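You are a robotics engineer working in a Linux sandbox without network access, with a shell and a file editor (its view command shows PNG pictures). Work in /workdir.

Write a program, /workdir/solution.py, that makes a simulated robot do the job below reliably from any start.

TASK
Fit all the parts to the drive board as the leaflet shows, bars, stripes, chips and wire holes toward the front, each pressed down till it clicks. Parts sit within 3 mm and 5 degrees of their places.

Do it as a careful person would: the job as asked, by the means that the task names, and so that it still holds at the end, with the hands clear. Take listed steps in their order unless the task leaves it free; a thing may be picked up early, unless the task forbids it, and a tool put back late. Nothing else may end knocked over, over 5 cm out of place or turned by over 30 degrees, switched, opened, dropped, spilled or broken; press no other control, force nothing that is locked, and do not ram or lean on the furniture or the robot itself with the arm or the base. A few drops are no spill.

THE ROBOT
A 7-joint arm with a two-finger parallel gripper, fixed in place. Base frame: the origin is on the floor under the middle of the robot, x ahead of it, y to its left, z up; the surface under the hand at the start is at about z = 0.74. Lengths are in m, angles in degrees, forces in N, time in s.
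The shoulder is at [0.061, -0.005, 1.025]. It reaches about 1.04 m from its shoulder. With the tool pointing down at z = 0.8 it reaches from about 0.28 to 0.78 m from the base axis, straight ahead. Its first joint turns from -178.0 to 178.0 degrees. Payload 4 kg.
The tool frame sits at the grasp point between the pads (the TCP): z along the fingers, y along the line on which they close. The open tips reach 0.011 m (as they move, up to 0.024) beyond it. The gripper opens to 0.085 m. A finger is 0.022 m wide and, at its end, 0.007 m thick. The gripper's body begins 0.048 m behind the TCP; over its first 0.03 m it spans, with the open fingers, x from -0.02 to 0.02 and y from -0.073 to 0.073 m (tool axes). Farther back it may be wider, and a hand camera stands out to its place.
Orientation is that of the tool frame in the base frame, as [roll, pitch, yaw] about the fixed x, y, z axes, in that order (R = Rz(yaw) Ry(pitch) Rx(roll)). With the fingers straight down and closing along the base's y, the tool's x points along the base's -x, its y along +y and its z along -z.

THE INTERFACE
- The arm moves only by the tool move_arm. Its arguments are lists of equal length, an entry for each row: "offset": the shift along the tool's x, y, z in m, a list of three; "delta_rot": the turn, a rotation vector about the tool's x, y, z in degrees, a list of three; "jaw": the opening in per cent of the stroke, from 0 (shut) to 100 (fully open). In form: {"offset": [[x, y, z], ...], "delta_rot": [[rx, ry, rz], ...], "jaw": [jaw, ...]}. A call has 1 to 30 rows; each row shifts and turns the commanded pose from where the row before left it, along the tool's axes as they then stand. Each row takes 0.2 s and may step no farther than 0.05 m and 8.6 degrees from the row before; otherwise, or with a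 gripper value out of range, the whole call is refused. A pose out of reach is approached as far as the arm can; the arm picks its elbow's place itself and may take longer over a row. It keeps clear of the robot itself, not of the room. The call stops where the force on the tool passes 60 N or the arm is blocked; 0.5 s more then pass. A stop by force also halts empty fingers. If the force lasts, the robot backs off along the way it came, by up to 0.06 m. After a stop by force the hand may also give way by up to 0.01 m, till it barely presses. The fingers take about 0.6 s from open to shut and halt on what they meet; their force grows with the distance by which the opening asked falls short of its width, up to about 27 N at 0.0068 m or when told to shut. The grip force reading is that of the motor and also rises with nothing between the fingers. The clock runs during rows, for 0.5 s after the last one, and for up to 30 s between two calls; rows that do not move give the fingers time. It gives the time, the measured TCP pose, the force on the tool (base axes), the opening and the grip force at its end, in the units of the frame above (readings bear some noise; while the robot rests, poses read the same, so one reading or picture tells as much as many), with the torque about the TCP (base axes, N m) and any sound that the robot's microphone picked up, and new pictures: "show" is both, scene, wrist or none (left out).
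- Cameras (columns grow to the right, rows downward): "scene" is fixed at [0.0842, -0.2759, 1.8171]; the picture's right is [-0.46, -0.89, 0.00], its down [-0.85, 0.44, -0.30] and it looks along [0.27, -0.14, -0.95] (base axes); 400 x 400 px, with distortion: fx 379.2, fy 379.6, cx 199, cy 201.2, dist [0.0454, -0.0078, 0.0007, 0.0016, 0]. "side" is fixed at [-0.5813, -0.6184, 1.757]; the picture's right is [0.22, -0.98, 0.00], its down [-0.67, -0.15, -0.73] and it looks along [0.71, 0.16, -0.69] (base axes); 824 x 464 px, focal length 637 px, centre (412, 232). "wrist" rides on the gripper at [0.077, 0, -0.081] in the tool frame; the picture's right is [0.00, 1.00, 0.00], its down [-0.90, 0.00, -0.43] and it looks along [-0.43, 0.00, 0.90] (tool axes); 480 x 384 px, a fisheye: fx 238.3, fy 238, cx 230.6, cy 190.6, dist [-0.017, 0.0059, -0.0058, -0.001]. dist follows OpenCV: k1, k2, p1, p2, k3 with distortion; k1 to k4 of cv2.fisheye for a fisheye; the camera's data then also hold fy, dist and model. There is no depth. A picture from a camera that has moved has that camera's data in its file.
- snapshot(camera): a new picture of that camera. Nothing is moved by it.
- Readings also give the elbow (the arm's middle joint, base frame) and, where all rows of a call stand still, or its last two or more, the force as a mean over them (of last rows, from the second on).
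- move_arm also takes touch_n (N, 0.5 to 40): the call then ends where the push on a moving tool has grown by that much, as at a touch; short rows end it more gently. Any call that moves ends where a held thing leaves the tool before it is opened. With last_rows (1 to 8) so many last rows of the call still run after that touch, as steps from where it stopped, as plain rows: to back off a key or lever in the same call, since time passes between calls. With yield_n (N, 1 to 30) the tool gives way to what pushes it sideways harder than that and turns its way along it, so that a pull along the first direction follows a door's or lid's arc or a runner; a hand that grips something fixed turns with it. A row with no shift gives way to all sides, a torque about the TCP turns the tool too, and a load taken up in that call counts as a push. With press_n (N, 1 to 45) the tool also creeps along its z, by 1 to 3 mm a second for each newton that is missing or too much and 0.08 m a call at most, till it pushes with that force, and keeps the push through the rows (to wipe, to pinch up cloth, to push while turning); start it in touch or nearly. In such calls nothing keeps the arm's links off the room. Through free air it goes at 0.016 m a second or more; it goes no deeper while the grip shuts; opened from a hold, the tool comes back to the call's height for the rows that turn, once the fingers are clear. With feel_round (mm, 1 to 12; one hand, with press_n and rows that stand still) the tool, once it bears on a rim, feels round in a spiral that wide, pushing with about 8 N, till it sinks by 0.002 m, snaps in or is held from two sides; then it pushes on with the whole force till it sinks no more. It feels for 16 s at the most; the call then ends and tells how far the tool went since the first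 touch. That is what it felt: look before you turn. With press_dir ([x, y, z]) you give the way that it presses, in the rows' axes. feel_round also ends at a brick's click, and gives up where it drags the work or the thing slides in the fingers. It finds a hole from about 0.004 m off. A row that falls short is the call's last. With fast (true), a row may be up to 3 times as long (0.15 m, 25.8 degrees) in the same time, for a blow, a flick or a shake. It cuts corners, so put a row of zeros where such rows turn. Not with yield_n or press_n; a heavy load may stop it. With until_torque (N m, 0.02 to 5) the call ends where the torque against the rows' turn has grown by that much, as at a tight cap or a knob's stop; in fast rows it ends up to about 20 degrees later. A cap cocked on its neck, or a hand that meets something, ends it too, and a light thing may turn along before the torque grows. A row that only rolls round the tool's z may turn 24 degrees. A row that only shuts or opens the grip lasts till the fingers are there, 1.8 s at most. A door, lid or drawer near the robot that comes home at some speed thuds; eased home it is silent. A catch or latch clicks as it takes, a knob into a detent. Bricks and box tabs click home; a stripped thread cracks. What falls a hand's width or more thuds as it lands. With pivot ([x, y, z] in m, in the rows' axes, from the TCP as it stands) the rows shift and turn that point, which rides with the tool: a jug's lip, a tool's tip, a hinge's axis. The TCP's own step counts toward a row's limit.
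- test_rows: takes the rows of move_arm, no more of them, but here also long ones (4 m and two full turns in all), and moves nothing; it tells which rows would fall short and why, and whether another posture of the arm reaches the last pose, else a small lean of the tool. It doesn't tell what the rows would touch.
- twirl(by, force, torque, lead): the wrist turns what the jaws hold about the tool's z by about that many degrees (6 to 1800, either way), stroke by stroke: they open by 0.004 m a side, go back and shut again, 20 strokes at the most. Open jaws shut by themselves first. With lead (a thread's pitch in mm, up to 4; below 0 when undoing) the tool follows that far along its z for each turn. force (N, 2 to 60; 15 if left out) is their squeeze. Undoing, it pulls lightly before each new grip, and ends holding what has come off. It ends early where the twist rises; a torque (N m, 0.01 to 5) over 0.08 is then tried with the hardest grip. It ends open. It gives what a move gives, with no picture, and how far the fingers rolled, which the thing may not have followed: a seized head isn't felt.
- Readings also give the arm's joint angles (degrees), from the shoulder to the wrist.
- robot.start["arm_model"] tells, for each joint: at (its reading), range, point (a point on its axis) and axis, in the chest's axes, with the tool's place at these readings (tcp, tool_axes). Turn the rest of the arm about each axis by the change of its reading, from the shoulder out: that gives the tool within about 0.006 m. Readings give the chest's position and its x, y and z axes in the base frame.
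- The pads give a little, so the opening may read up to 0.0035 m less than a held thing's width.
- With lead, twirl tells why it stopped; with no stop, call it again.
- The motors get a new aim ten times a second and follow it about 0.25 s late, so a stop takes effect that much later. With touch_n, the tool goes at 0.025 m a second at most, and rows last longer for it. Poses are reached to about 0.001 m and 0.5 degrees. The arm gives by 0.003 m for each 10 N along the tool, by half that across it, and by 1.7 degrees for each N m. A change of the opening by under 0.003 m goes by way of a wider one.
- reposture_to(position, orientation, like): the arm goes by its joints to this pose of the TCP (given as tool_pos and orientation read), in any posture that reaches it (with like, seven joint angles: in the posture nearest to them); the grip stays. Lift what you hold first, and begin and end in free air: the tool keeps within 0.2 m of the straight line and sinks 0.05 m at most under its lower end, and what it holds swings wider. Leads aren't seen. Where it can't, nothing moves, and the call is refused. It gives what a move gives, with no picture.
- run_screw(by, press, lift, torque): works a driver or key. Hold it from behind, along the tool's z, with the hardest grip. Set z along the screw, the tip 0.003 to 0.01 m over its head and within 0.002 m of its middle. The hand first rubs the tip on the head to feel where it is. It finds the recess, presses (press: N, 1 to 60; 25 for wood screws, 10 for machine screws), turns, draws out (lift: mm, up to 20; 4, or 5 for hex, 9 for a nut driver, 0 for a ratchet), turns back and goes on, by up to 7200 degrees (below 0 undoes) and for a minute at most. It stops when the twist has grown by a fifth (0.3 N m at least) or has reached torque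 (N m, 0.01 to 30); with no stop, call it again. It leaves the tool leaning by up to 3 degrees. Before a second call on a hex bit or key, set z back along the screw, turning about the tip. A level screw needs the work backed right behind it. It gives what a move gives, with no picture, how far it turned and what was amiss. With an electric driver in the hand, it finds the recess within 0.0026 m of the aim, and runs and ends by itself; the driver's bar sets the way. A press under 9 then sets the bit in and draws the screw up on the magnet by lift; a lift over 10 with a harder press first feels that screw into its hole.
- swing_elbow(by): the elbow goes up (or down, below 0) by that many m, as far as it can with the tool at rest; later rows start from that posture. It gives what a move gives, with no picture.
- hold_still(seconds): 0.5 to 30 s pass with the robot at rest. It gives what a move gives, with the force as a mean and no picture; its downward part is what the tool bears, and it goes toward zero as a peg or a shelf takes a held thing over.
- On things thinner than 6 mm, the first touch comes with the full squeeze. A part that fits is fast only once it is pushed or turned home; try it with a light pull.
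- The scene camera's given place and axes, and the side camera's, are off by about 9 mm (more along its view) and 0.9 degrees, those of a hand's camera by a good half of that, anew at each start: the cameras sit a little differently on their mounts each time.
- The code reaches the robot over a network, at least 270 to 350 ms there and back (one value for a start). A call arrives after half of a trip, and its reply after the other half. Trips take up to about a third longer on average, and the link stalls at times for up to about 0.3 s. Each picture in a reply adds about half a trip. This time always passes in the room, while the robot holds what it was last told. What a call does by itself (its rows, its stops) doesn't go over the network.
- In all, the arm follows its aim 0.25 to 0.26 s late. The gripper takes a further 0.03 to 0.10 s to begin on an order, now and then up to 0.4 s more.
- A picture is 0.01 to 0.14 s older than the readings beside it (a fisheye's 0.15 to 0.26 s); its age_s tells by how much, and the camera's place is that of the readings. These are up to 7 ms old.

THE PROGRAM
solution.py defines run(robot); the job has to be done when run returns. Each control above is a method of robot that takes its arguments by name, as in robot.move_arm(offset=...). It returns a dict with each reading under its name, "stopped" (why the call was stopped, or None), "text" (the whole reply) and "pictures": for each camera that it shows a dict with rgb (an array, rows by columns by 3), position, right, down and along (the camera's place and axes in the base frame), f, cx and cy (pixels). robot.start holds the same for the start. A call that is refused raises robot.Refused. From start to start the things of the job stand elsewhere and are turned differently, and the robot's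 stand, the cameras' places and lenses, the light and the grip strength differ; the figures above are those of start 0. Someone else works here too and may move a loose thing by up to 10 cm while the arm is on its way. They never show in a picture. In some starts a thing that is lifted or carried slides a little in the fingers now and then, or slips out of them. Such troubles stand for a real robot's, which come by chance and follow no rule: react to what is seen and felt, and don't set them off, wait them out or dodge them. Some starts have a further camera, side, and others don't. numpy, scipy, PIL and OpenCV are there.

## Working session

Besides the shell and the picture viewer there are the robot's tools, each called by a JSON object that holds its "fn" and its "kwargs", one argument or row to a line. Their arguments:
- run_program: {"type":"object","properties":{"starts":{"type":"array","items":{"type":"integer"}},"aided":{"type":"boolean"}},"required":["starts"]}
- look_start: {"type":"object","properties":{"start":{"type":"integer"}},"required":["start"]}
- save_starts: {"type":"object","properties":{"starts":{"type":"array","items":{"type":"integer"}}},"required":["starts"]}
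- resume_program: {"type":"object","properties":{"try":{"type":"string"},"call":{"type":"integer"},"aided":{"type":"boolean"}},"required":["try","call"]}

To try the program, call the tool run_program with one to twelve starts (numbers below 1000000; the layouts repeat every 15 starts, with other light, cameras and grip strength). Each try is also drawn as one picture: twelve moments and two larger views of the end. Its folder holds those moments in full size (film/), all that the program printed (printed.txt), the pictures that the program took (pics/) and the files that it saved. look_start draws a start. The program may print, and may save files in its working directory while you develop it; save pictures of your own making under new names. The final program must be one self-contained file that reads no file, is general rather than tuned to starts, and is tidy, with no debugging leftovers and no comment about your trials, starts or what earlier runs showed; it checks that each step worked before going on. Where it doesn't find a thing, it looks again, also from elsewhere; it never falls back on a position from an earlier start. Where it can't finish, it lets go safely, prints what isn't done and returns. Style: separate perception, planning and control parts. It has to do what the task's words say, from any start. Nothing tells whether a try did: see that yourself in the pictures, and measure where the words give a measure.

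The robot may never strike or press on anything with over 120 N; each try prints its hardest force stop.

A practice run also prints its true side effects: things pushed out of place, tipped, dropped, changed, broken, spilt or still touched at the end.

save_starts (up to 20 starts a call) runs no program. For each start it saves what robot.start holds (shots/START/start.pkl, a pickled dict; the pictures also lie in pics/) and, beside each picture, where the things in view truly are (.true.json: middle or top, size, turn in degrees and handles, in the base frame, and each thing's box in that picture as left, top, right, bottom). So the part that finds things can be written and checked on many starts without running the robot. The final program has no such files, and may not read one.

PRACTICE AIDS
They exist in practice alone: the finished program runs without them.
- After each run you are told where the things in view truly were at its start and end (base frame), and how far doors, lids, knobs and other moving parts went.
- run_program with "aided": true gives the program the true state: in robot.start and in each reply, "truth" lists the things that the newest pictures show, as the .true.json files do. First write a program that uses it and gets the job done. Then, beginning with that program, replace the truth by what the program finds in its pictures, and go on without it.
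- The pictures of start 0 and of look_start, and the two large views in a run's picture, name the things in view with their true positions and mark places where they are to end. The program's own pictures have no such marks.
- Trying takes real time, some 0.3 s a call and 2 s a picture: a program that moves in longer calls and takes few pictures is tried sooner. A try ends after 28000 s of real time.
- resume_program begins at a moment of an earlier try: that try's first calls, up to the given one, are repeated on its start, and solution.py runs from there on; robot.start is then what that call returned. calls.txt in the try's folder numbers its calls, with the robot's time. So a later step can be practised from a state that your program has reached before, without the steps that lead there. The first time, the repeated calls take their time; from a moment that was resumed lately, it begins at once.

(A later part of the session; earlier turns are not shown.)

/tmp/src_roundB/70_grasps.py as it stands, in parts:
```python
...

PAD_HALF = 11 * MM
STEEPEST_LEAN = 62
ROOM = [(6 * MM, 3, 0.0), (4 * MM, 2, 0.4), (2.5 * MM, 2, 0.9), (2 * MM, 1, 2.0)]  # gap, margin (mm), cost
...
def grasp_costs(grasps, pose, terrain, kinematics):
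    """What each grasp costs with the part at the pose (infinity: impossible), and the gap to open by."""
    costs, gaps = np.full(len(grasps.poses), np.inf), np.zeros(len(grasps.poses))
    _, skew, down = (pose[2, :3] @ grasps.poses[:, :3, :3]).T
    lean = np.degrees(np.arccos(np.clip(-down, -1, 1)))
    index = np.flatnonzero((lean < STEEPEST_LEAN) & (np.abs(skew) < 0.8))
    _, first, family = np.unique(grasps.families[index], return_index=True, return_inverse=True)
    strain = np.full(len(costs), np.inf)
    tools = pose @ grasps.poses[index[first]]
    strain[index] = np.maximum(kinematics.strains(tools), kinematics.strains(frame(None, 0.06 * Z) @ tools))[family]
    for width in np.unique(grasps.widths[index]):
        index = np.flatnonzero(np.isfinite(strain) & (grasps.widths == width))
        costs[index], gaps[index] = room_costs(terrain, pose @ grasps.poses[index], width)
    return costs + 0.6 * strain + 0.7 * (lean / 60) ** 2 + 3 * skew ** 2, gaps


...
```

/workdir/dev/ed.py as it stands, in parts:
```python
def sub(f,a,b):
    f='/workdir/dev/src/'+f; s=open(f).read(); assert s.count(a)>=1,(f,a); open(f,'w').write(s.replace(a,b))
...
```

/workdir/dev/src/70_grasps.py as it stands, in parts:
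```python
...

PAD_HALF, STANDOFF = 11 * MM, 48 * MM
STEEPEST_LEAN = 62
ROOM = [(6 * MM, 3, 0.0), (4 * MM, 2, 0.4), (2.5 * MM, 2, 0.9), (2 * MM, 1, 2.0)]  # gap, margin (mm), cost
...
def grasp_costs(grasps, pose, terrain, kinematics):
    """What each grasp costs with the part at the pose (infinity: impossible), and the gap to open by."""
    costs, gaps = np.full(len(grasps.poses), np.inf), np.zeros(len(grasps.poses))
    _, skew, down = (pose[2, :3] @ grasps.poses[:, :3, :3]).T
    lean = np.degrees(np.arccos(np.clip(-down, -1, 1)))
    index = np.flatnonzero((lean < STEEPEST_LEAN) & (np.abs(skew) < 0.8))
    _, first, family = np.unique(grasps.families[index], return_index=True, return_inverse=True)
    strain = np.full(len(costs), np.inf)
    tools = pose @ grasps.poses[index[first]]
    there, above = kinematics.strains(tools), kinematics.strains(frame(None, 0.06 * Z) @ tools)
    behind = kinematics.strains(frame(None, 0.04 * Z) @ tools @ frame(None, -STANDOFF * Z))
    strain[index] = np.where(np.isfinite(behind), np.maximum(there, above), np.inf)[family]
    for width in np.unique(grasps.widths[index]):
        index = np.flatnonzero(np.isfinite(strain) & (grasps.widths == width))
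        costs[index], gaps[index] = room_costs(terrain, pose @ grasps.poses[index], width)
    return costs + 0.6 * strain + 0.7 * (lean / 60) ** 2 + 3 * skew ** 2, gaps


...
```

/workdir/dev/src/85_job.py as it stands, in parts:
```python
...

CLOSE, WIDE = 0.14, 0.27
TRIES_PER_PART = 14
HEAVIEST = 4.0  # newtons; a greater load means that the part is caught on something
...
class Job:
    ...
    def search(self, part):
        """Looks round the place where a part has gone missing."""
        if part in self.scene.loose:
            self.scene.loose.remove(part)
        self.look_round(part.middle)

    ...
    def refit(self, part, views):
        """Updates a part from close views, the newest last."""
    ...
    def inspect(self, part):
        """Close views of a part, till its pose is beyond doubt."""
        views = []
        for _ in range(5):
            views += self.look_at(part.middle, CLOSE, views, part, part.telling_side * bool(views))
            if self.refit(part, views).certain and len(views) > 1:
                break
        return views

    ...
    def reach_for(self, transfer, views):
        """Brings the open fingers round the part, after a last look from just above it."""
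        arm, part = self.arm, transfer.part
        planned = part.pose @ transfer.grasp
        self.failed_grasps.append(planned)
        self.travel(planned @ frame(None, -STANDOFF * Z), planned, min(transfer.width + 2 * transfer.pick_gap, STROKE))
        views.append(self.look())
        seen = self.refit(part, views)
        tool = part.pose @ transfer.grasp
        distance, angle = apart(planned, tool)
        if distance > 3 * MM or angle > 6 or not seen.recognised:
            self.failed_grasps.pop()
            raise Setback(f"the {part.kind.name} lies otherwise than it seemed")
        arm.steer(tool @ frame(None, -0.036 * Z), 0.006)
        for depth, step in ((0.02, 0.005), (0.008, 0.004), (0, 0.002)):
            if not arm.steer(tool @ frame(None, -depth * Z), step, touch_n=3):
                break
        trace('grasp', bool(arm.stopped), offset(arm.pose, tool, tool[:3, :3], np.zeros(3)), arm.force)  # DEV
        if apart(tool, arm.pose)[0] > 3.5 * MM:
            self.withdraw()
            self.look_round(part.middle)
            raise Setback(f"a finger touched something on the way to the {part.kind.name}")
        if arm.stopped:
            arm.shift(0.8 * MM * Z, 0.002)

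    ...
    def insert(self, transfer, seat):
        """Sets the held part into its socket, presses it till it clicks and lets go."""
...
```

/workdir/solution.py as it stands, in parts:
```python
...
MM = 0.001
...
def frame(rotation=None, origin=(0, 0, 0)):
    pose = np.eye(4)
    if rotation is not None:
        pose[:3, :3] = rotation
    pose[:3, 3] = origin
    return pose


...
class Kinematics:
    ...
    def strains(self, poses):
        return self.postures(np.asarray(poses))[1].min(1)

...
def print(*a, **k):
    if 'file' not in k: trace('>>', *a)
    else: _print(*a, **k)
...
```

```bash
cd /workdir; cat dev/src/35_board.py dev/src/40_colour.py dev/src/45_furniture.py
```

```text
# =============================================================================
# Perception: the board and the hand camera's mount
# =============================================================================

PATTERN_HALF = np.array([0.156, 0.096])


def plane_grid(half_x, half_y, cell, level=0.0):
    """Points of a level plane, laid out like a picture from above."""
    x, y = np.meshgrid(np.arange(-half_x, half_x + cell / 2, cell), np.arange(half_y, -half_y - cell / 2, -cell))
    return np.stack([x, y, np.full(x.shape, level)], -1)


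@functools.lru_cache
def board_pattern(cell):
    """The empty board from above, in rough colours."""
    paint = {"laminate": (70, 125, 80), "green": (55, 110, 60), "white": (200, 200, 180),
             "metal": (190, 190, 175), "black": (55, 55, 55)}
    colours = np.float32([paint[solid.material] for solid in BOARD.solids] + [(95, 120, 130)])
    grid = plane_grid(*PATTERN_HALF, cell, 0.03)
    eye = 5 * Z
    index = cast(BOARD.solids, eye, unit(grid.reshape(-1, 3) - eye))[1]
    return cv2.GaussianBlur(colours[index].reshape(grid.shape), (0, 0), 0.8)


def match_board(view, middle, half, yaws, cell=3 * MM):
    """The board pose that fits the picture best within a square, and the likeness (up to 1)."""
    pattern = board_pattern(cell)
    grid = plane_grid(*(half + PATTERN_HALF), cell, 0.03)
    best = (-1.0, None)
    for yaw in yaws:
        plane = frame(turn(Z, yaw), (*middle[:2], BENCH))
        likeness = cv2.matchTemplate(view.sample(view.project(carry(plane, grid))), pattern, cv2.TM_CCOEFF_NORMED)
        _, peak, _, (column, row) = cv2.minMaxLoc(likeness)
        if peak > best[0]:
            at = grid[row + pattern.shape[0] // 2, column + pattern.shape[1] // 2] * (1, 1, 0)
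            best = (peak, plane @ frame(None, at))
    return best[1], best[0]


def locate_board(view, middle, half):
    """Searches all turns coarsely, then finely round the best."""
    pose, _ = match_board(view, middle, half, range(0, 360, 4), cell=6 * MM)
    return match_board(view, pose[:3, 3], 0.018, heading(pose[:3, 0]) + np.arange(-4, 4.1, 0.5))


def spot_board(pictures):
    """The board's rough pose in the picture that shows it best, and the likeness."""
    sightings = [locate_board(View(pictures[camera]), (0.45, 0), 0.6) for camera in ("scene", "wrist")]
    return max(sightings, key=lambda sighting: sighting[1])


def match_sockets(view, board, reach, cell=0.8 * MM):
    """Finds the white sockets' tops up to reach pixels away; each counts as two edges."""
    found = []
    for top in (solid.corners[4:] for solid in BOARD.bodies if solid.material == "white"):
        if not view.shows(carry(board, top)).all():
            continue
        middle = carry(board, top.mean(0))
        pixel = np.linalg.norm(middle - view.eye) / view.focal[0]
        pattern = np.pad(np.ones(np.int32(np.ptp(top, axis=0)[1::-1] / cell + 0.5), np.float32), 5)
        half = (np.array(pattern.shape[::-1]) - 1 + 2 * round(reach * pixel / cell)) * cell / 2
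        grid = carry(board, top.mean(0) + plane_grid(*half, cell))
        likeness = cv2.matchTemplate(view.sample(view.project(grid)).min(-1), pattern, cv2.TM_CCOEFF_NORMED)
        _, peak, _, (column, row) = cv2.minMaxLoc(likeness)
        shift = grid[row:row + pattern.shape[0], column:column + pattern.shape[1]].mean((0, 1)) - middle
        first = unit(np.cross(middle - view.eye, board[:3, 0]))
        for across in (first, unit(np.cross(middle - view.eye, first))):
            found.append((middle, across, across @ shift, pixel, np.clip(3 * peak - 1, 0, 1)))
    columns = [np.array(column) for column in zip(*found)] or [np.zeros((0, 3))] * 2 + [np.zeros(0)] * 3
    return EdgeMatches(*columns)


def match_board_edges(view, board, reach):
    return match_edges(view, BOARD, board, reach)


def solve_edges(blocks, stiffness, pull, reach):
    """Robust least squares over (matches, rows) blocks, with a spring on each unknown."""
    change = np.zeros(len(stiffness))
    for scale in (reach, reach / 2, reach / 3):
        normal, right = np.diag(stiffness), stiffness * pull
        for matches, rows in blocks:
            weighted = rows.T * matches.weights(max(scale, 0.6), matches.offset - rows @ change)
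            normal, right = normal + weighted @ rows, right + weighted @ matches.offset
        change = np.linalg.solve(normal, right)
    return change


def edge_share(matches):
    """The share of the edge points that the pictures confirm."""
    found = [each.strength * (np.abs(each.offset) < 0.8 * each.pixel) for each in matches]
    return np.concatenate(found).sum() / (sum(map(len, found)) + 10)


def calibrate(views, board, mount):
    """Fits the board's pose and the camera's mount to the board's edges.

    The mount is the camera's true pose in its given pose. Each view may also be a little
    off by itself. Returns the two poses and the share of edges that were confirmed.
    """
    spread = [0.05, 0.05, 0.0001, 0.0001, 0.0001, 0.2] + [0.006] * 3 + [0.012] * 3
    spread += ([0.35 * MM] * 3 + [0.001] * 3) * len(views)
    moved = np.zeros(len(spread))
    for match, reach in [(match_sockets, r) for r in (20, 10, 6)] + [(match_board_edges, r) for r in (2.5, 2, 1.5, 1.5)]:
        blocks = []
        for number, view in enumerate(views):
            own = slice(12 + 6 * number, 18 + 6 * number)
            view.pose = view.given @ mount
            view.pose = nudged(view.pose, moved[own], view.eye)
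            matches = match(view, board, reach)
            rows = np.zeros((len(matches.offset), len(spread)))
            rows[:, :6], rows[:, own] = matches.rows(board[:3, 3]), -matches.rows(view.eye)
            rows[:, 6:12] = rows[:, own] @ np.kron(np.eye(2), view.pose[:3, :3])
            blocks.append((matches, rows))
        change = solve_edges(blocks, np.power(spread, -2.0), -moved, reach)
        moved += change
        board = nudged(board, change[:6], board[:3, 3])
        mount = mount @ nudged(np.eye(4), change[6:12], np.zeros(3))
    return levelled(board), mount, edge_share([matches for matches, _ in blocks])


def levelled(pose):
    """The nearest pose that stands flat on the bench."""
    return frame(turn(Z, heading(pose[:3, 0])), (*pose[:2, 3], BENCH))


# =============================================================================
# Perception: colours
# =============================================================================
# Pictures are balanced so that the bench has its listed colour. A paint is a
# colour in full light, the deepest usual shade, the share of glare, how much
# it mirrors the bench and the tolerance of its hue.

PAINTS = {
    "bench": ((101, 126, 135), 0.45, 0.02, 0.3, 0.022),
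    "foam": ((86, 92, 89), 0.4, 0.02, 0.12, 0.022),
    "laminate": ((40, 97, 59), 0.6, 0.9, 0.1, 0.025),
    "metal": ((206, 216, 198), 0.3, 0.5, 0.1, 0.028),
    "white": ((209, 214, 191), 0.33, 0.1, 0.25, 0.022),
    "beige": ((193, 202, 185), 0.3, 0.2, 0.2, 0.022),
    "black": ((52, 55, 50), 0.16, 0.2, 0.2, 0.026),
    "yellow": ((227, 203, 62), 0.23, 0.5, 0.1, 0.022),
    "red": ((180, 58, 44), 0.27, 0.5, 0.24, 0.025),
    "orange": ((207, 121, 42), 0.25, 0.5, 0.15, 0.025),
    "blue": ((53, 100, 170), 0.25, 0.55, 0.25, 0.022),
    "green": ((80, 151, 93), 0.24, 0.3, 0.12, 0.026),
    "navy": ((42, 72, 128), 0.35, 0.35, 0.12, 0.022),
    "brown": ((67, 50, 38), 0.25, 0.2, 0.38, 0.022),
    "maroon": ((98, 39, 32), 0.25, 0.5, 0.08, 0.04),
    "purple": ((71, 53, 95), 0.19, 0.5, 0.1, 0.022),
    "wire": ((123, 81, 37), 0.33, 0.9, 0.04, 0.07),
}
BLENDS = {"copper": {"wire": 0.9, "beige": 0.05, "black": 0.05}, "print": {"black": 0.6, "metal": 0.4},
          "label": {"white": 0.8, "print": 0.2}, "anything": {}, "clutter": {},
          "mirror": {"metal": 0.5, "bench": 0.15, "laminate": 0.1, "foam": 0.1, "black": 0.15},
          "ribs": {"mirror": 1}, "crest": {"mirror": 1}}
MATERIALS = [*PAINTS, *BLENDS]
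NEUTRAL, BOUNCE, SUNNY, VIVID, GRAIN = (0.97, 1, 0.98), 0.35, 0.25, 0.11, 1.5
SURROUNDINGS = {"bench": 0.55, "foam": 0.2, "laminate": 0.25}
TONE_LOW, TONE_STEP, TONE_BINS = np.array([2.0, -1.6, -1.6]), np.array([0.08, 0.04, 0.04]), (52, 88, 80)


def tone(rgb):
    """Brightness and two hue axes, all logarithmic."""
    level = np.log(np.maximum(rgb, 0) + 10)
    return np.stack([level.mean(-1), level[..., 0] - level[..., 1], level[..., 2] - level[..., 1]], -1)


def tone_bin(rgb):
    index = np.int32((tone(rgb) - TONE_LOW) / TONE_STEP)
    return np.ravel_multi_index(tuple(np.moveaxis(index, -1, 0)), TONE_BINS, mode="clip")


def paint_density(colour, shade, glare, mirror, tolerance, count=40000):
    """How a paint's tones spread with light and glare, with the surface nearby, and from camera to camera."""
    random = np.random.default_rng(0)
    sunny, glaring, dimming, shining, mirroring = random.random((5, count, 1))
    near = np.array([PAINTS[name][0] for name in random.choice(list(SURROUNDINGS), 100, p=list(SURROUNDINGS.values()))])
    near = np.resize(near, (count, 3))
    light = np.where(sunny < SUNNY, 0.75, shade) ** dimming
    sources = (light * colour * (near / near[:, 1:2]) ** (BOUNCE * (1 - light)),
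               light * NEUTRAL * 25 * 8 ** shining * (glaring < glare), near * mirror * mirroring)
    rgb = sum(source ** 2.2 for source in sources) ** (1 / 2.2)
    grey = rgb.mean(1, keepdims=True)
    rgb = grey + (rgb - grey) * random.normal(1, VIVID, (count, 1)) + random.normal(0, GRAIN, (count, 3))
    counts = np.float32(np.bincount(tone_bin(np.minimum(rgb, 270)), minlength=np.prod(TONE_BINS)).reshape(TONE_BINS))
    spread = np.array([0.1, tolerance, tolerance]) / TONE_STEP
    return sum(share / count * ndimage.gaussian_filter(counts, width * spread, truncate=3).ravel()
               for share, width in ((0.85, 1), (0.15, 3)))


@functools.lru_cache
def densities():
    """For each material and tone, how much likelier the tone is than on an unknown thing."""
    table = np.zeros((len(MATERIALS), np.prod(TONE_BINS)), np.float32)
    rows, painted = dict(zip(MATERIALS, table)), table[:len(PAINTS)]
    for name, paint in PAINTS.items():
        rows[name] += paint_density(*paint) * 20000
    for name, shares in BLENDS.items():
        rows[name] += sum(share * rows[other] for other, share in shares.items())
    rows["anything"] += painted[2:].mean(0) + 1
    rows["clutter"] += painted.max(0)
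    return table


def first_hits(eye, rays, things):
    """For each ray, the distance to the bench or the nearest (shape, pose) and the material there."""
    depth = (BENCH - eye[2]) / np.minimum(rays[:, 2], -1e-3)
    material = np.full(len(rays), MATERIALS.index("bench"))
    for shape, pose in things:
        centre = carry(pose, shape.middle) - eye
        near = np.flatnonzero(centre @ centre - np.maximum(rays @ centre, 0) ** 2 < shape.radius ** 2)
        if len(near):
            distance, solid = cast(shape.solids, carry(inverse(pose), eye), rays[near] @ pose[:3, :3])
            first = distance < depth[near]
            depth[near[first]] = distance[first]
            material[near[first]] = np.array([MATERIALS.index(each.material) for each in shape.solids])[solid[first]]
    return depth, material


def balance(view, board, things):
    """Scales the picture's colours so that the bare bench gets its listed colour."""
    points = carry(board, plane_grid(0.52, 0.3, 0.008).reshape(-1, 3))
    points = points[view.shows(points)]
    points = points[first_hits(view.eye, unit(points - view.eye), things)[1] == MATERIALS.index("bench")]
    if len(points) > 30:
        colours = view.sample(view.project(points)[None])[0]
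        grey = colours.sum(1)
        usual = colours[(grey >= np.percentile(grey, 40)) & (grey <= np.percentile(grey, 80))]
        view.gain = PAINTS["bench"][0] / np.median(usual, 0)


# =============================================================================
# Perception: the trays, the leaflet and other things on the bench
# =============================================================================

MAP_HALF, MAP_CELL = (0.66, 0.42), 4 * MM


def material_map(views, board, material, level):
    """A map round the board: each view's chance that a level plane shows the material (NaN: not seen)."""
    grid = carry(board, plane_grid(*MAP_HALF, MAP_CELL, level))
    maps = []
    for view in views:
        tones = tone_bin(view.sample(view.project(grid)) * view.gain)
        own, other = (densities()[MATERIALS.index(name), tones] for name in (material, "anything"))
        seen = view.shows(grid.reshape(-1, 3)).reshape(own.shape) & (np.linalg.norm(grid - view.eye, axis=-1) < 0.55)
        maps.append(np.ma.array(own / (own + other), mask=~seen))
    return np.ma.stack(maps)


def match_rectangle(image, size, allowed, yaws):
    """The pose in the board's frame of the rectangle that is highest inside and lowest round it."""
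    grid = plane_grid(*MAP_HALF, MAP_CELL)
    reach = MAP_CELL * round((np.hypot(*size) / 2 + 0.02) / MAP_CELL)
    best = (-np.inf, None)
    for yaw in yaws:
        beyond = (np.abs(plane_grid(reach, reach, MAP_CELL) @ turn(Z, yaw))[..., :2] - np.divide(size, 2)).max(-1)
        kernel = np.clip(-beyond / MAP_CELL, -1, 1) * (np.abs(beyond) < 0.02)
        response = cv2.filter2D(np.float32(image), -1, np.float32(kernel / np.abs(kernel).sum()))
        at = np.unravel_index(np.argmax(np.where(allowed(grid[..., 0], grid[..., 1]), response, -np.inf)), image.shape)
        if response[at] > best[0]:
            best = (response[at], frame(turn(Z, yaw), grid[at]))
    return best[1]


def fit_edges(views, shape, pose, spread, reaches, others=(), axes=np.eye(3)):
    """Fits a pose to the shape's edges; spread is how far it may shift along and turn about each of the axes."""
    moved, twists = np.zeros(6), np.kron(np.eye(2), axes)
    for reach in reaches:
        about = carry(pose, shape.middle)
        found = [match_edges(view, shape, pose, reach, others) for view in views]
        change = solve_edges([(each, each.rows(about) @ twists) for each in found], np.power(spread, -2.0), -moved, reach)
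        moved += change
        pose = nudged(pose, twists @ change, about)
    return pose, found


ON_BENCH = (0.01, 0.01, 1e-5, 1e-5, 1e-5, 0.1)


def locate_trays(views, board):
    """The poses of the trays on the two sides of the board."""
    foam = material_map(views, board, "foam", TRAY_TOP * MM).mean(0).filled(0)
    poses = {}
    for side, sign in (("left", -1), ("right", 1)):
        size = (TRAYS[side].high - TRAYS[side].low)[:2]
        pose = board @ match_rectangle(foam, size, lambda x, y: (sign * x > 0.2) & (np.abs(y) < 0.2), range(-30, 31, 2))
        near = [view for view in views if np.linalg.norm(view.eye - pose[:3, 3]) < 0.45]
        poses[side] = levelled(fit_edges(near, TRAYS[side], pose, ON_BENCH, (4, 3, 2, 1.5))[0])
    return poses


def locate_tall_things(views, board):
    """The leaflet and whatever else covers a large stretch of the bench behind the board."""
    covered = 1 - material_map(views, board, "bench", 0).max(0).filled(1)
    size = (LEAFLET.high - LEAFLET.low)[:2]
    pose = board @ match_rectangle(covered, size, lambda x, y: (y > 0.2) & (np.abs(x) < 0.25), range(-20, 21))
    pose = levelled(fit_edges(views, LEAFLET, pose @ frame(None, -LEAFLET.middle * (1, 1, 0)), ON_BENCH, (6, 4, 3, 2))[0])
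    things = [(LEAFLET, pose)]
    grid = plane_grid(*MAP_HALF, MAP_CELL)
    beside = np.abs(carry(inverse(pose) @ board, grid)[..., 0]) > size[0] / 2 + 0.1
    blots = cv2.morphologyEx(np.uint8((covered > 0.7) & beside & (grid[..., 1] > 0.14)), cv2.MORPH_OPEN, np.ones((14, 14)))
    labels, count = ndimage.label(blots)
    for label in range(1, count + 1):
        outline = cv2.convexHull(np.float32(grid[labels == label][:, :2] / MM))[:, 0]
        things.append((Shape([Solid(cv2.approxPolyDP(outline, 4, True)[:, 0], 0, 330, "clutter")]), board))
    return things


class Terrain:
    """The height of what stands on the bench, on a millimetre grid round the board."""

    SIZE = np.int32(np.multiply(MAP_HALF, 2000)) + 1

    def __init__(self, board, heights=None):
        self.board, self.spread = board, {}
        self.heights = np.zeros(self.SIZE[::-1], np.float32) if heights is None else heights

    def adding(self, things):
        heights = self.heights.copy()
        for shape, pose in things:
            pose = inverse(self.board) @ pose
            for solid in shape.solids:
                corners = (carry(pose, solid.corners)[:, :2] + MAP_HALF) / MM
                low, high = (np.clip(np.int32(end), 0, self.SIZE) for end in (corners.min(0), corners.max(0) + 2))
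                for row in range(low[1], high[1], 100):
                    x, y = np.meshgrid(np.arange(low[0], high[0]), np.arange(row, min(row + 100, high[1])))
                    starts = np.stack([x * MM - MAP_HALF[0], y * MM - MAP_HALF[1], np.ones(x.shape)], -1)
                    top = 1 - solid.entry(carry(inverse(pose), starts), -pose[2, :3])
                    if solid.mark is None:
                        heights[y, x] = np.maximum(heights[y, x], top)
                    elif shape in TRAYS.values():
                        heights[y, x] -= np.isfinite(top) * POCKET_DEPTH * MM
        return Terrain(self.board, heights)

    def widened(self, margin):
        if margin not in self.spread:
            disc = cv2.getStructuringElement(cv2.MORPH_ELLIPSE if abs(margin) < 5 else cv2.MORPH_RECT,
                                             (2 * abs(margin) + 1,) * 2)
            self.spread[margin] = (cv2.dilate if margin > 0 else cv2.erode)(self.heights, disc)
        return self.spread[margin]

    def clearance(self, points, margin=0):
        """How high points are over the terrain, widened by a margin in millimetres (below 0: narrowed)."""
        local = carry(inverse(self.board), points)
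        x, y = (np.clip(np.int32((local[..., k] + MAP_HALF[k]) / MM + 0.5), 0, self.SIZE[k] - 1) for k in (0, 1))
        return local[..., 2] - self.widened(margin)[y, x]

    def lowest(self, poses, points, margin):
        """For each pose, the least clearance of the points that it carries."""
        if not len(poses):
            return np.zeros(0)
        if len(poses) > 400:
            return np.hstack([self.lowest(half, points, margin) for half in np.array_split(poses, 2)])
        grid = frame(np.diag([1 / MM, 1 / MM, 1]), (*np.divide(MAP_HALF, MM), 0)) @ inverse(self.board)
        x, y, z = np.float32((grid @ poses)[:, :3].swapaxes(0, 1)) @ np.float32([*points.T, np.ones(len(points))])
        return (z - cv2.remap(self.widened(margin), x, y, cv2.INTER_NEAREST, borderMode=cv2.BORDER_REPLICATE)).min(1)
```

```bash
cd /workdir; cat > /tmp/e3.py <<'EOF'
import sys; sys.path.insert(0,'dev')
from ed import *
sub('70_grasps.py','''    there, above = kinematics.strains(tools), kinematics.strains(frame(None, 0.06 * Z) @ tools)
    behind = kinematics.strains(frame(None, 0.04 * Z) @ tools @ frame(None, -STANDOFF * Z))
    strain[index] = np.where(np.isfinite(behind), np.maximum(there, above), np.inf)[family]
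''','''    strain[index] = np.maximum(kinematics.strains(tools), kinematics.strains(frame(None, 0.06 * Z) @ tools))[family]
''')
sub('70_grasps.py','PAD_HALF, STANDOFF = 11 * MM, 48 * MM\n','PAD_HALF = 11 * MM\n')
sub('85_job.py','CLOSE, WIDE = 0.14, 0.27\n','CLOSE, WIDE, STANDOFF = 0.14, 0.27, 0.048\n')
sub('85_job.py','''        seen = self.refit(part, views)
        tool = part''','''        self.refit(part, views)
        tool = part''')
sub('85_job.py','if distance > 3 * MM or angle > 6 or not seen.recognised:','if distance > 3 * MM or angle > 6:')
EOF
python3 /tmp/e3.py
cat > dev/final.py <<'EOF'
"build the final solution.py (or another path) and lint it"
import sys, glob, ast, re, collections
out = sys.argv[1] if len(sys.argv) > 1 else '/workdir/solution.py'
text = ''.join(open(f).read() for f in sorted(glob.glob('/workdir/dev/src/*.py')))
text = ''.join(l for l in text.splitlines(True) if not l.rstrip().endswith('# DEV'))
text = re.sub(r'\n{4,}', '\n\n\n', text)
open(out, 'w').write(text)
tree = ast.parse(text)
loads = collections.Counter(n.id for n in ast.walk(tree) if isinstance(n, ast.Name) and isinstance(n.ctx, ast.Load))
attrs = collections.Counter(n.attr for n in ast.walk(tree) if isinstance(n, ast.Attribute) and isinstance(n.ctx, ast.Load))
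import builtins
top = set()
for n in tree.body:
    if isinstance(n, (ast.FunctionDef, ast.ClassDef)): top.add(n.name)
    elif isinstance(n, (ast.Import, ast.ImportFrom)): top |= {(a.asname or a.name) for a in n.names}
    elif isinstance(n, ast.Assign): top |= {m.id for t in n.targets for m in ast.walk(t) if isinstance(m, ast.Name)}
print('unused top', [t for t in top if not loads[t] and t != 'run'])
for c in [n for n in tree.body if isinstance(n, ast.ClassDef)]:
    names = [m.name for m in c.body if isinstance(m, ast.FunctionDef)] + [m.target.id for m in c.body if isinstance(m, ast.AnnAssign)]
    names += [m.attr for m in ast.walk(c) if isinstance(m, ast.Attribute) and isinstance(m.ctx, ast.Store)]
    bad = {m for m in names if not attrs[m] and not m.startswith('__')}
    if bad: print('unused in', c.name, bad)
funcs = [n for n in tree.body if isinstance(n, ast.FunctionDef)] + [m for c in tree.body if isinstance(c, ast.ClassDef) for m in c.body if isinstance(m, ast.FunctionDef)]
for f in funcs:
    st = {n.id for n in ast.walk(f) if isinstance(n, ast.Name) and isinstance(n.ctx, ast.Store)} | {a.arg for a in ast.walk(f) if isinstance(a, ast.arg)} | {n.name for n in ast.walk(f) if isinstance(n, (ast.FunctionDef, ast.ExceptHandler)) and n is not f}
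    ld = {n.id for n in ast.walk(f) if isinstance(n, ast.Name) and isinstance(n.ctx, ast.Load)} | {n.target.id for n in ast.walk(f) if isinstance(n, ast.AugAssign) and isinstance(n.target, ast.Name)}
    if st - ld - {'_', 'self', None}: print('unused local', f.name, st - ld - {'_', 'self', None})
    und = ld - st - top - set(dir(builtins))
    if und: print('UNDEFINED', f.name, und)
    if (st & top): print('shadows', f.name, st & top)
lines = text.splitlines()
print(len(lines), 'lines;', 'long:', [(i + 1, len(l)) for i, l in enumerate(lines) if len(l) > 120])
print([l for l in lines if re.search(r'trace|DEV|keep\(|open\(|pickle|TODO', l)])
EOF
python3 dev/final.py /tmp/final.py
```

```text
unused top []
unused in Sighting {'flat'}
shadows twins {'rolls'}
unused local press_home {'part'}
2644 lines; long: [(133, 125), (363, 121), (745, 121), (914, 122), (940, 122), (944, 123), (1095, 126), (1158, 124), (1171, 121), (1254, 121), (1292, 123), (1375, 128), (1423, 128), (1489, 122), (1557, 121), (1699, 125), (1814, 121), (1824, 121), (1846, 129), (1884, 121), (1939, 126), (2382, 132), (2405, 134), (2477, 122), (2485, 123), (2549, 130), (2565, 128)]
['    error = min((inverse(goal) @ pose for goal in seat_poses(scene, seat)), key=lambda each: -np.trace(each))']
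```

```bash
cd /workdir; awk 'length>120 {print FILENAME":"FNR": "$0}' dev/src/*.py | grep -v "# DEV" | sed 's#dev/src/##'; grep -n "flat" dev/src/50_parts.py
```

```text
10_geometry.py:112:         self.edges += [(j, j + count, i, j, smooth or self.normals[i] @ self.normals[j] > 0.93) for i, j in zip(ring, after)]
20_catalogue.py:101:     stripe = Solid([(-5.3, -11.25), (-1.8, -12.3), (1.8, -12.3), (5.3, -11.25), (4, -8.9), (-4, -8.9)], 5, 40.2, "white")
35_board.py:107:     for match, reach in [(match_sockets, r) for r in (20, 10, 6)] + [(match_board_edges, r) for r in (2.5, 2, 1.5, 1.5)]:
45_furniture.py:43:         change = solve_edges([(each, each.rows(about) @ twists) for each in found], np.power(spread, -2.0), -moved, reach)
45_furniture.py:69:     pose = levelled(fit_edges(views, LEAFLET, pose @ frame(None, -LEAFLET.middle * (1, 1, 0)), ON_BENCH, (6, 4, 3, 2))[0])
45_furniture.py:73:     blots = cv2.morphologyEx(np.uint8((covered > 0.7) & beside & (grid[..., 1] > 0.14)), cv2.MORPH_OPEN, np.ones((14, 14)))
50_parts.py:96:         weight = facing[sight] * areas * scale * scale * (z < cv2.remap(patch.depth, column, row, cv2.INTER_NEAREST) + 2 * MM)
50_parts.py:159:     rotations, middles, scores = climb(score, rotations[kept], middles[kept], np.geomspace(1.0, 0.25, 8) * MM, shape.radius)
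50_parts.py:172:         rotations, middles, scores = climb(coarse, rotations[kept], middles[kept], np.multiply(shifts, MM), shape.radius)
50_parts.py:255:         return (np.abs(local - self.kind.shape.middle) < (self.kind.shape.high - self.kind.shape.low) / 2 + 3 * MM).all()
50_parts.py:293:         spread, axes = (0.005, 0.005, 0.0001, 0.1 if rolls(kind, pose) else 1e-5, 1e-5, 0.1), turn(Z, heading(pose[:3, 2]))
50_parts.py:376:         pose, found = fit_edges([view], shape, pose, (1.5 * MM, MM, 0.2 * MM, 0.003, 0.006, 0.003), (4, 2.5, 1.5), things, axes)
50_parts.py:425:     spots = colour_spots(views, things, terrain, sorted({each for kind in kinds for each in (kind.material, kind.lid) if each}))
55_scene.py:48:         self.bare &= np.linalg.norm((carry(self.board, plane_grid(*MAP_HALF, MAP_CELL)) - point)[..., :2], axis=-1) > 0.06
60_kinematics.py:58:         room = np.minimum(joints - self.low - (12, 5, 12, 14, 12, 3, 10), self.high - joints - (12, 5, 12, 8, 12, 3, 10))
70_grasps.py:91:     return Grasps(kind, [(closing, approach) for closing in axes for approach in turns(closing, np.arange(0, 360, 7.5)) @ Z])
70_grasps.py:206:     merit = np.minimum(room, 0.11) - 0.25 * np.abs(np.linalg.norm((grid - kinematics.shoulder)[..., :2], axis=-1) - 0.47)
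70_grasps.py:216:         rotations += [aligning(up, Z) for up, tipping in kind.rests if (tipping > 10 or up @ X > 0.99) and up @ Z > -0.5]
70_grasps.py:238:         self.seat_costs = costs + 0.5 * self.grasps.levers ** 2 + lean ** 2 + (np.inf if seat_covered(self.terrain, seat) else 0)
70_grasps.py:276:         return transfer if transfer.cost < PINCH_COST + 4 else min(transfer, self.by_pinch(), key=lambda each: each.cost)
75_routes.py:23:         paths.sort(key=lambda path: 0.005 * len(path) + path[:, 2, 3].max() + 0.3 * np.isinf(kinematics.strains(path)).mean())
85_job.py:269:         grip[:3, 3] = carry(inverse(arm.pose) @ part.pose, transfer.grasp[:3, 3]) * (1, 0, 1) - grip[:3, :3] @ transfer.grasp[:3, 3]
85_job.py:293:         for angle in sorted((4, -4), key=lambda each: -terrain.lowest(rocked(upright, transfer.width, 7 * each)[None], points, 6)[0]):
85_job.py:366:         """Brings the pins just over their holes; returns the tool's pose with the part seated, and the gap to open by."""
85_job.py:374:         board = fit_edges([view], BOARD, self.scene.board, (MM, MM, 0.2 * MM, 0.001, 0.001, 0.003), (3, 2, 1.5), things)[0]
85_job.py:443:             seen = fit_part(part.kind, views, part.middle, scene.things(without=[part]), scene.terrain(without=[part]), part.pose)
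85_job.py:460:             for seat in sorted(scene.fitted, key=lambda each: np.linalg.norm(carry(scene.board, each.pose[:3, 3]) - place))[:1]:
66:        seen = np.flatnonzero(distance * (self.rays @ self.axes[:, 2]) < self.depth.ravel() + 2 * MM)
77:        front = np.flatnonzero(row)
106:    flat = rotations.reshape(-1, 9)
109:        free &= flat @ flat[kept[-1]] < 1 + 2 * np.cos(np.radians(angle))
225:    flat: bool = False
280:    """The nearest pose in which the part rests flat on the terrain."""
289:def refine(kind, pose, flat, views, patches, things, terrain):
290:    """The sighting after a fit to the edges, either flat on the terrain or free."""
291:    if flat:
298:    sighting.flat = flat
299:    sighting.score += flat * 0.04 * abs(sighting.score)
304:    """The best sighting from first guesses of the pose, each tried flat and free, and from its twins."""
306:        return max((refine(kind, pose, flat, *context) for pose in poses for flat in (True, False)),
```

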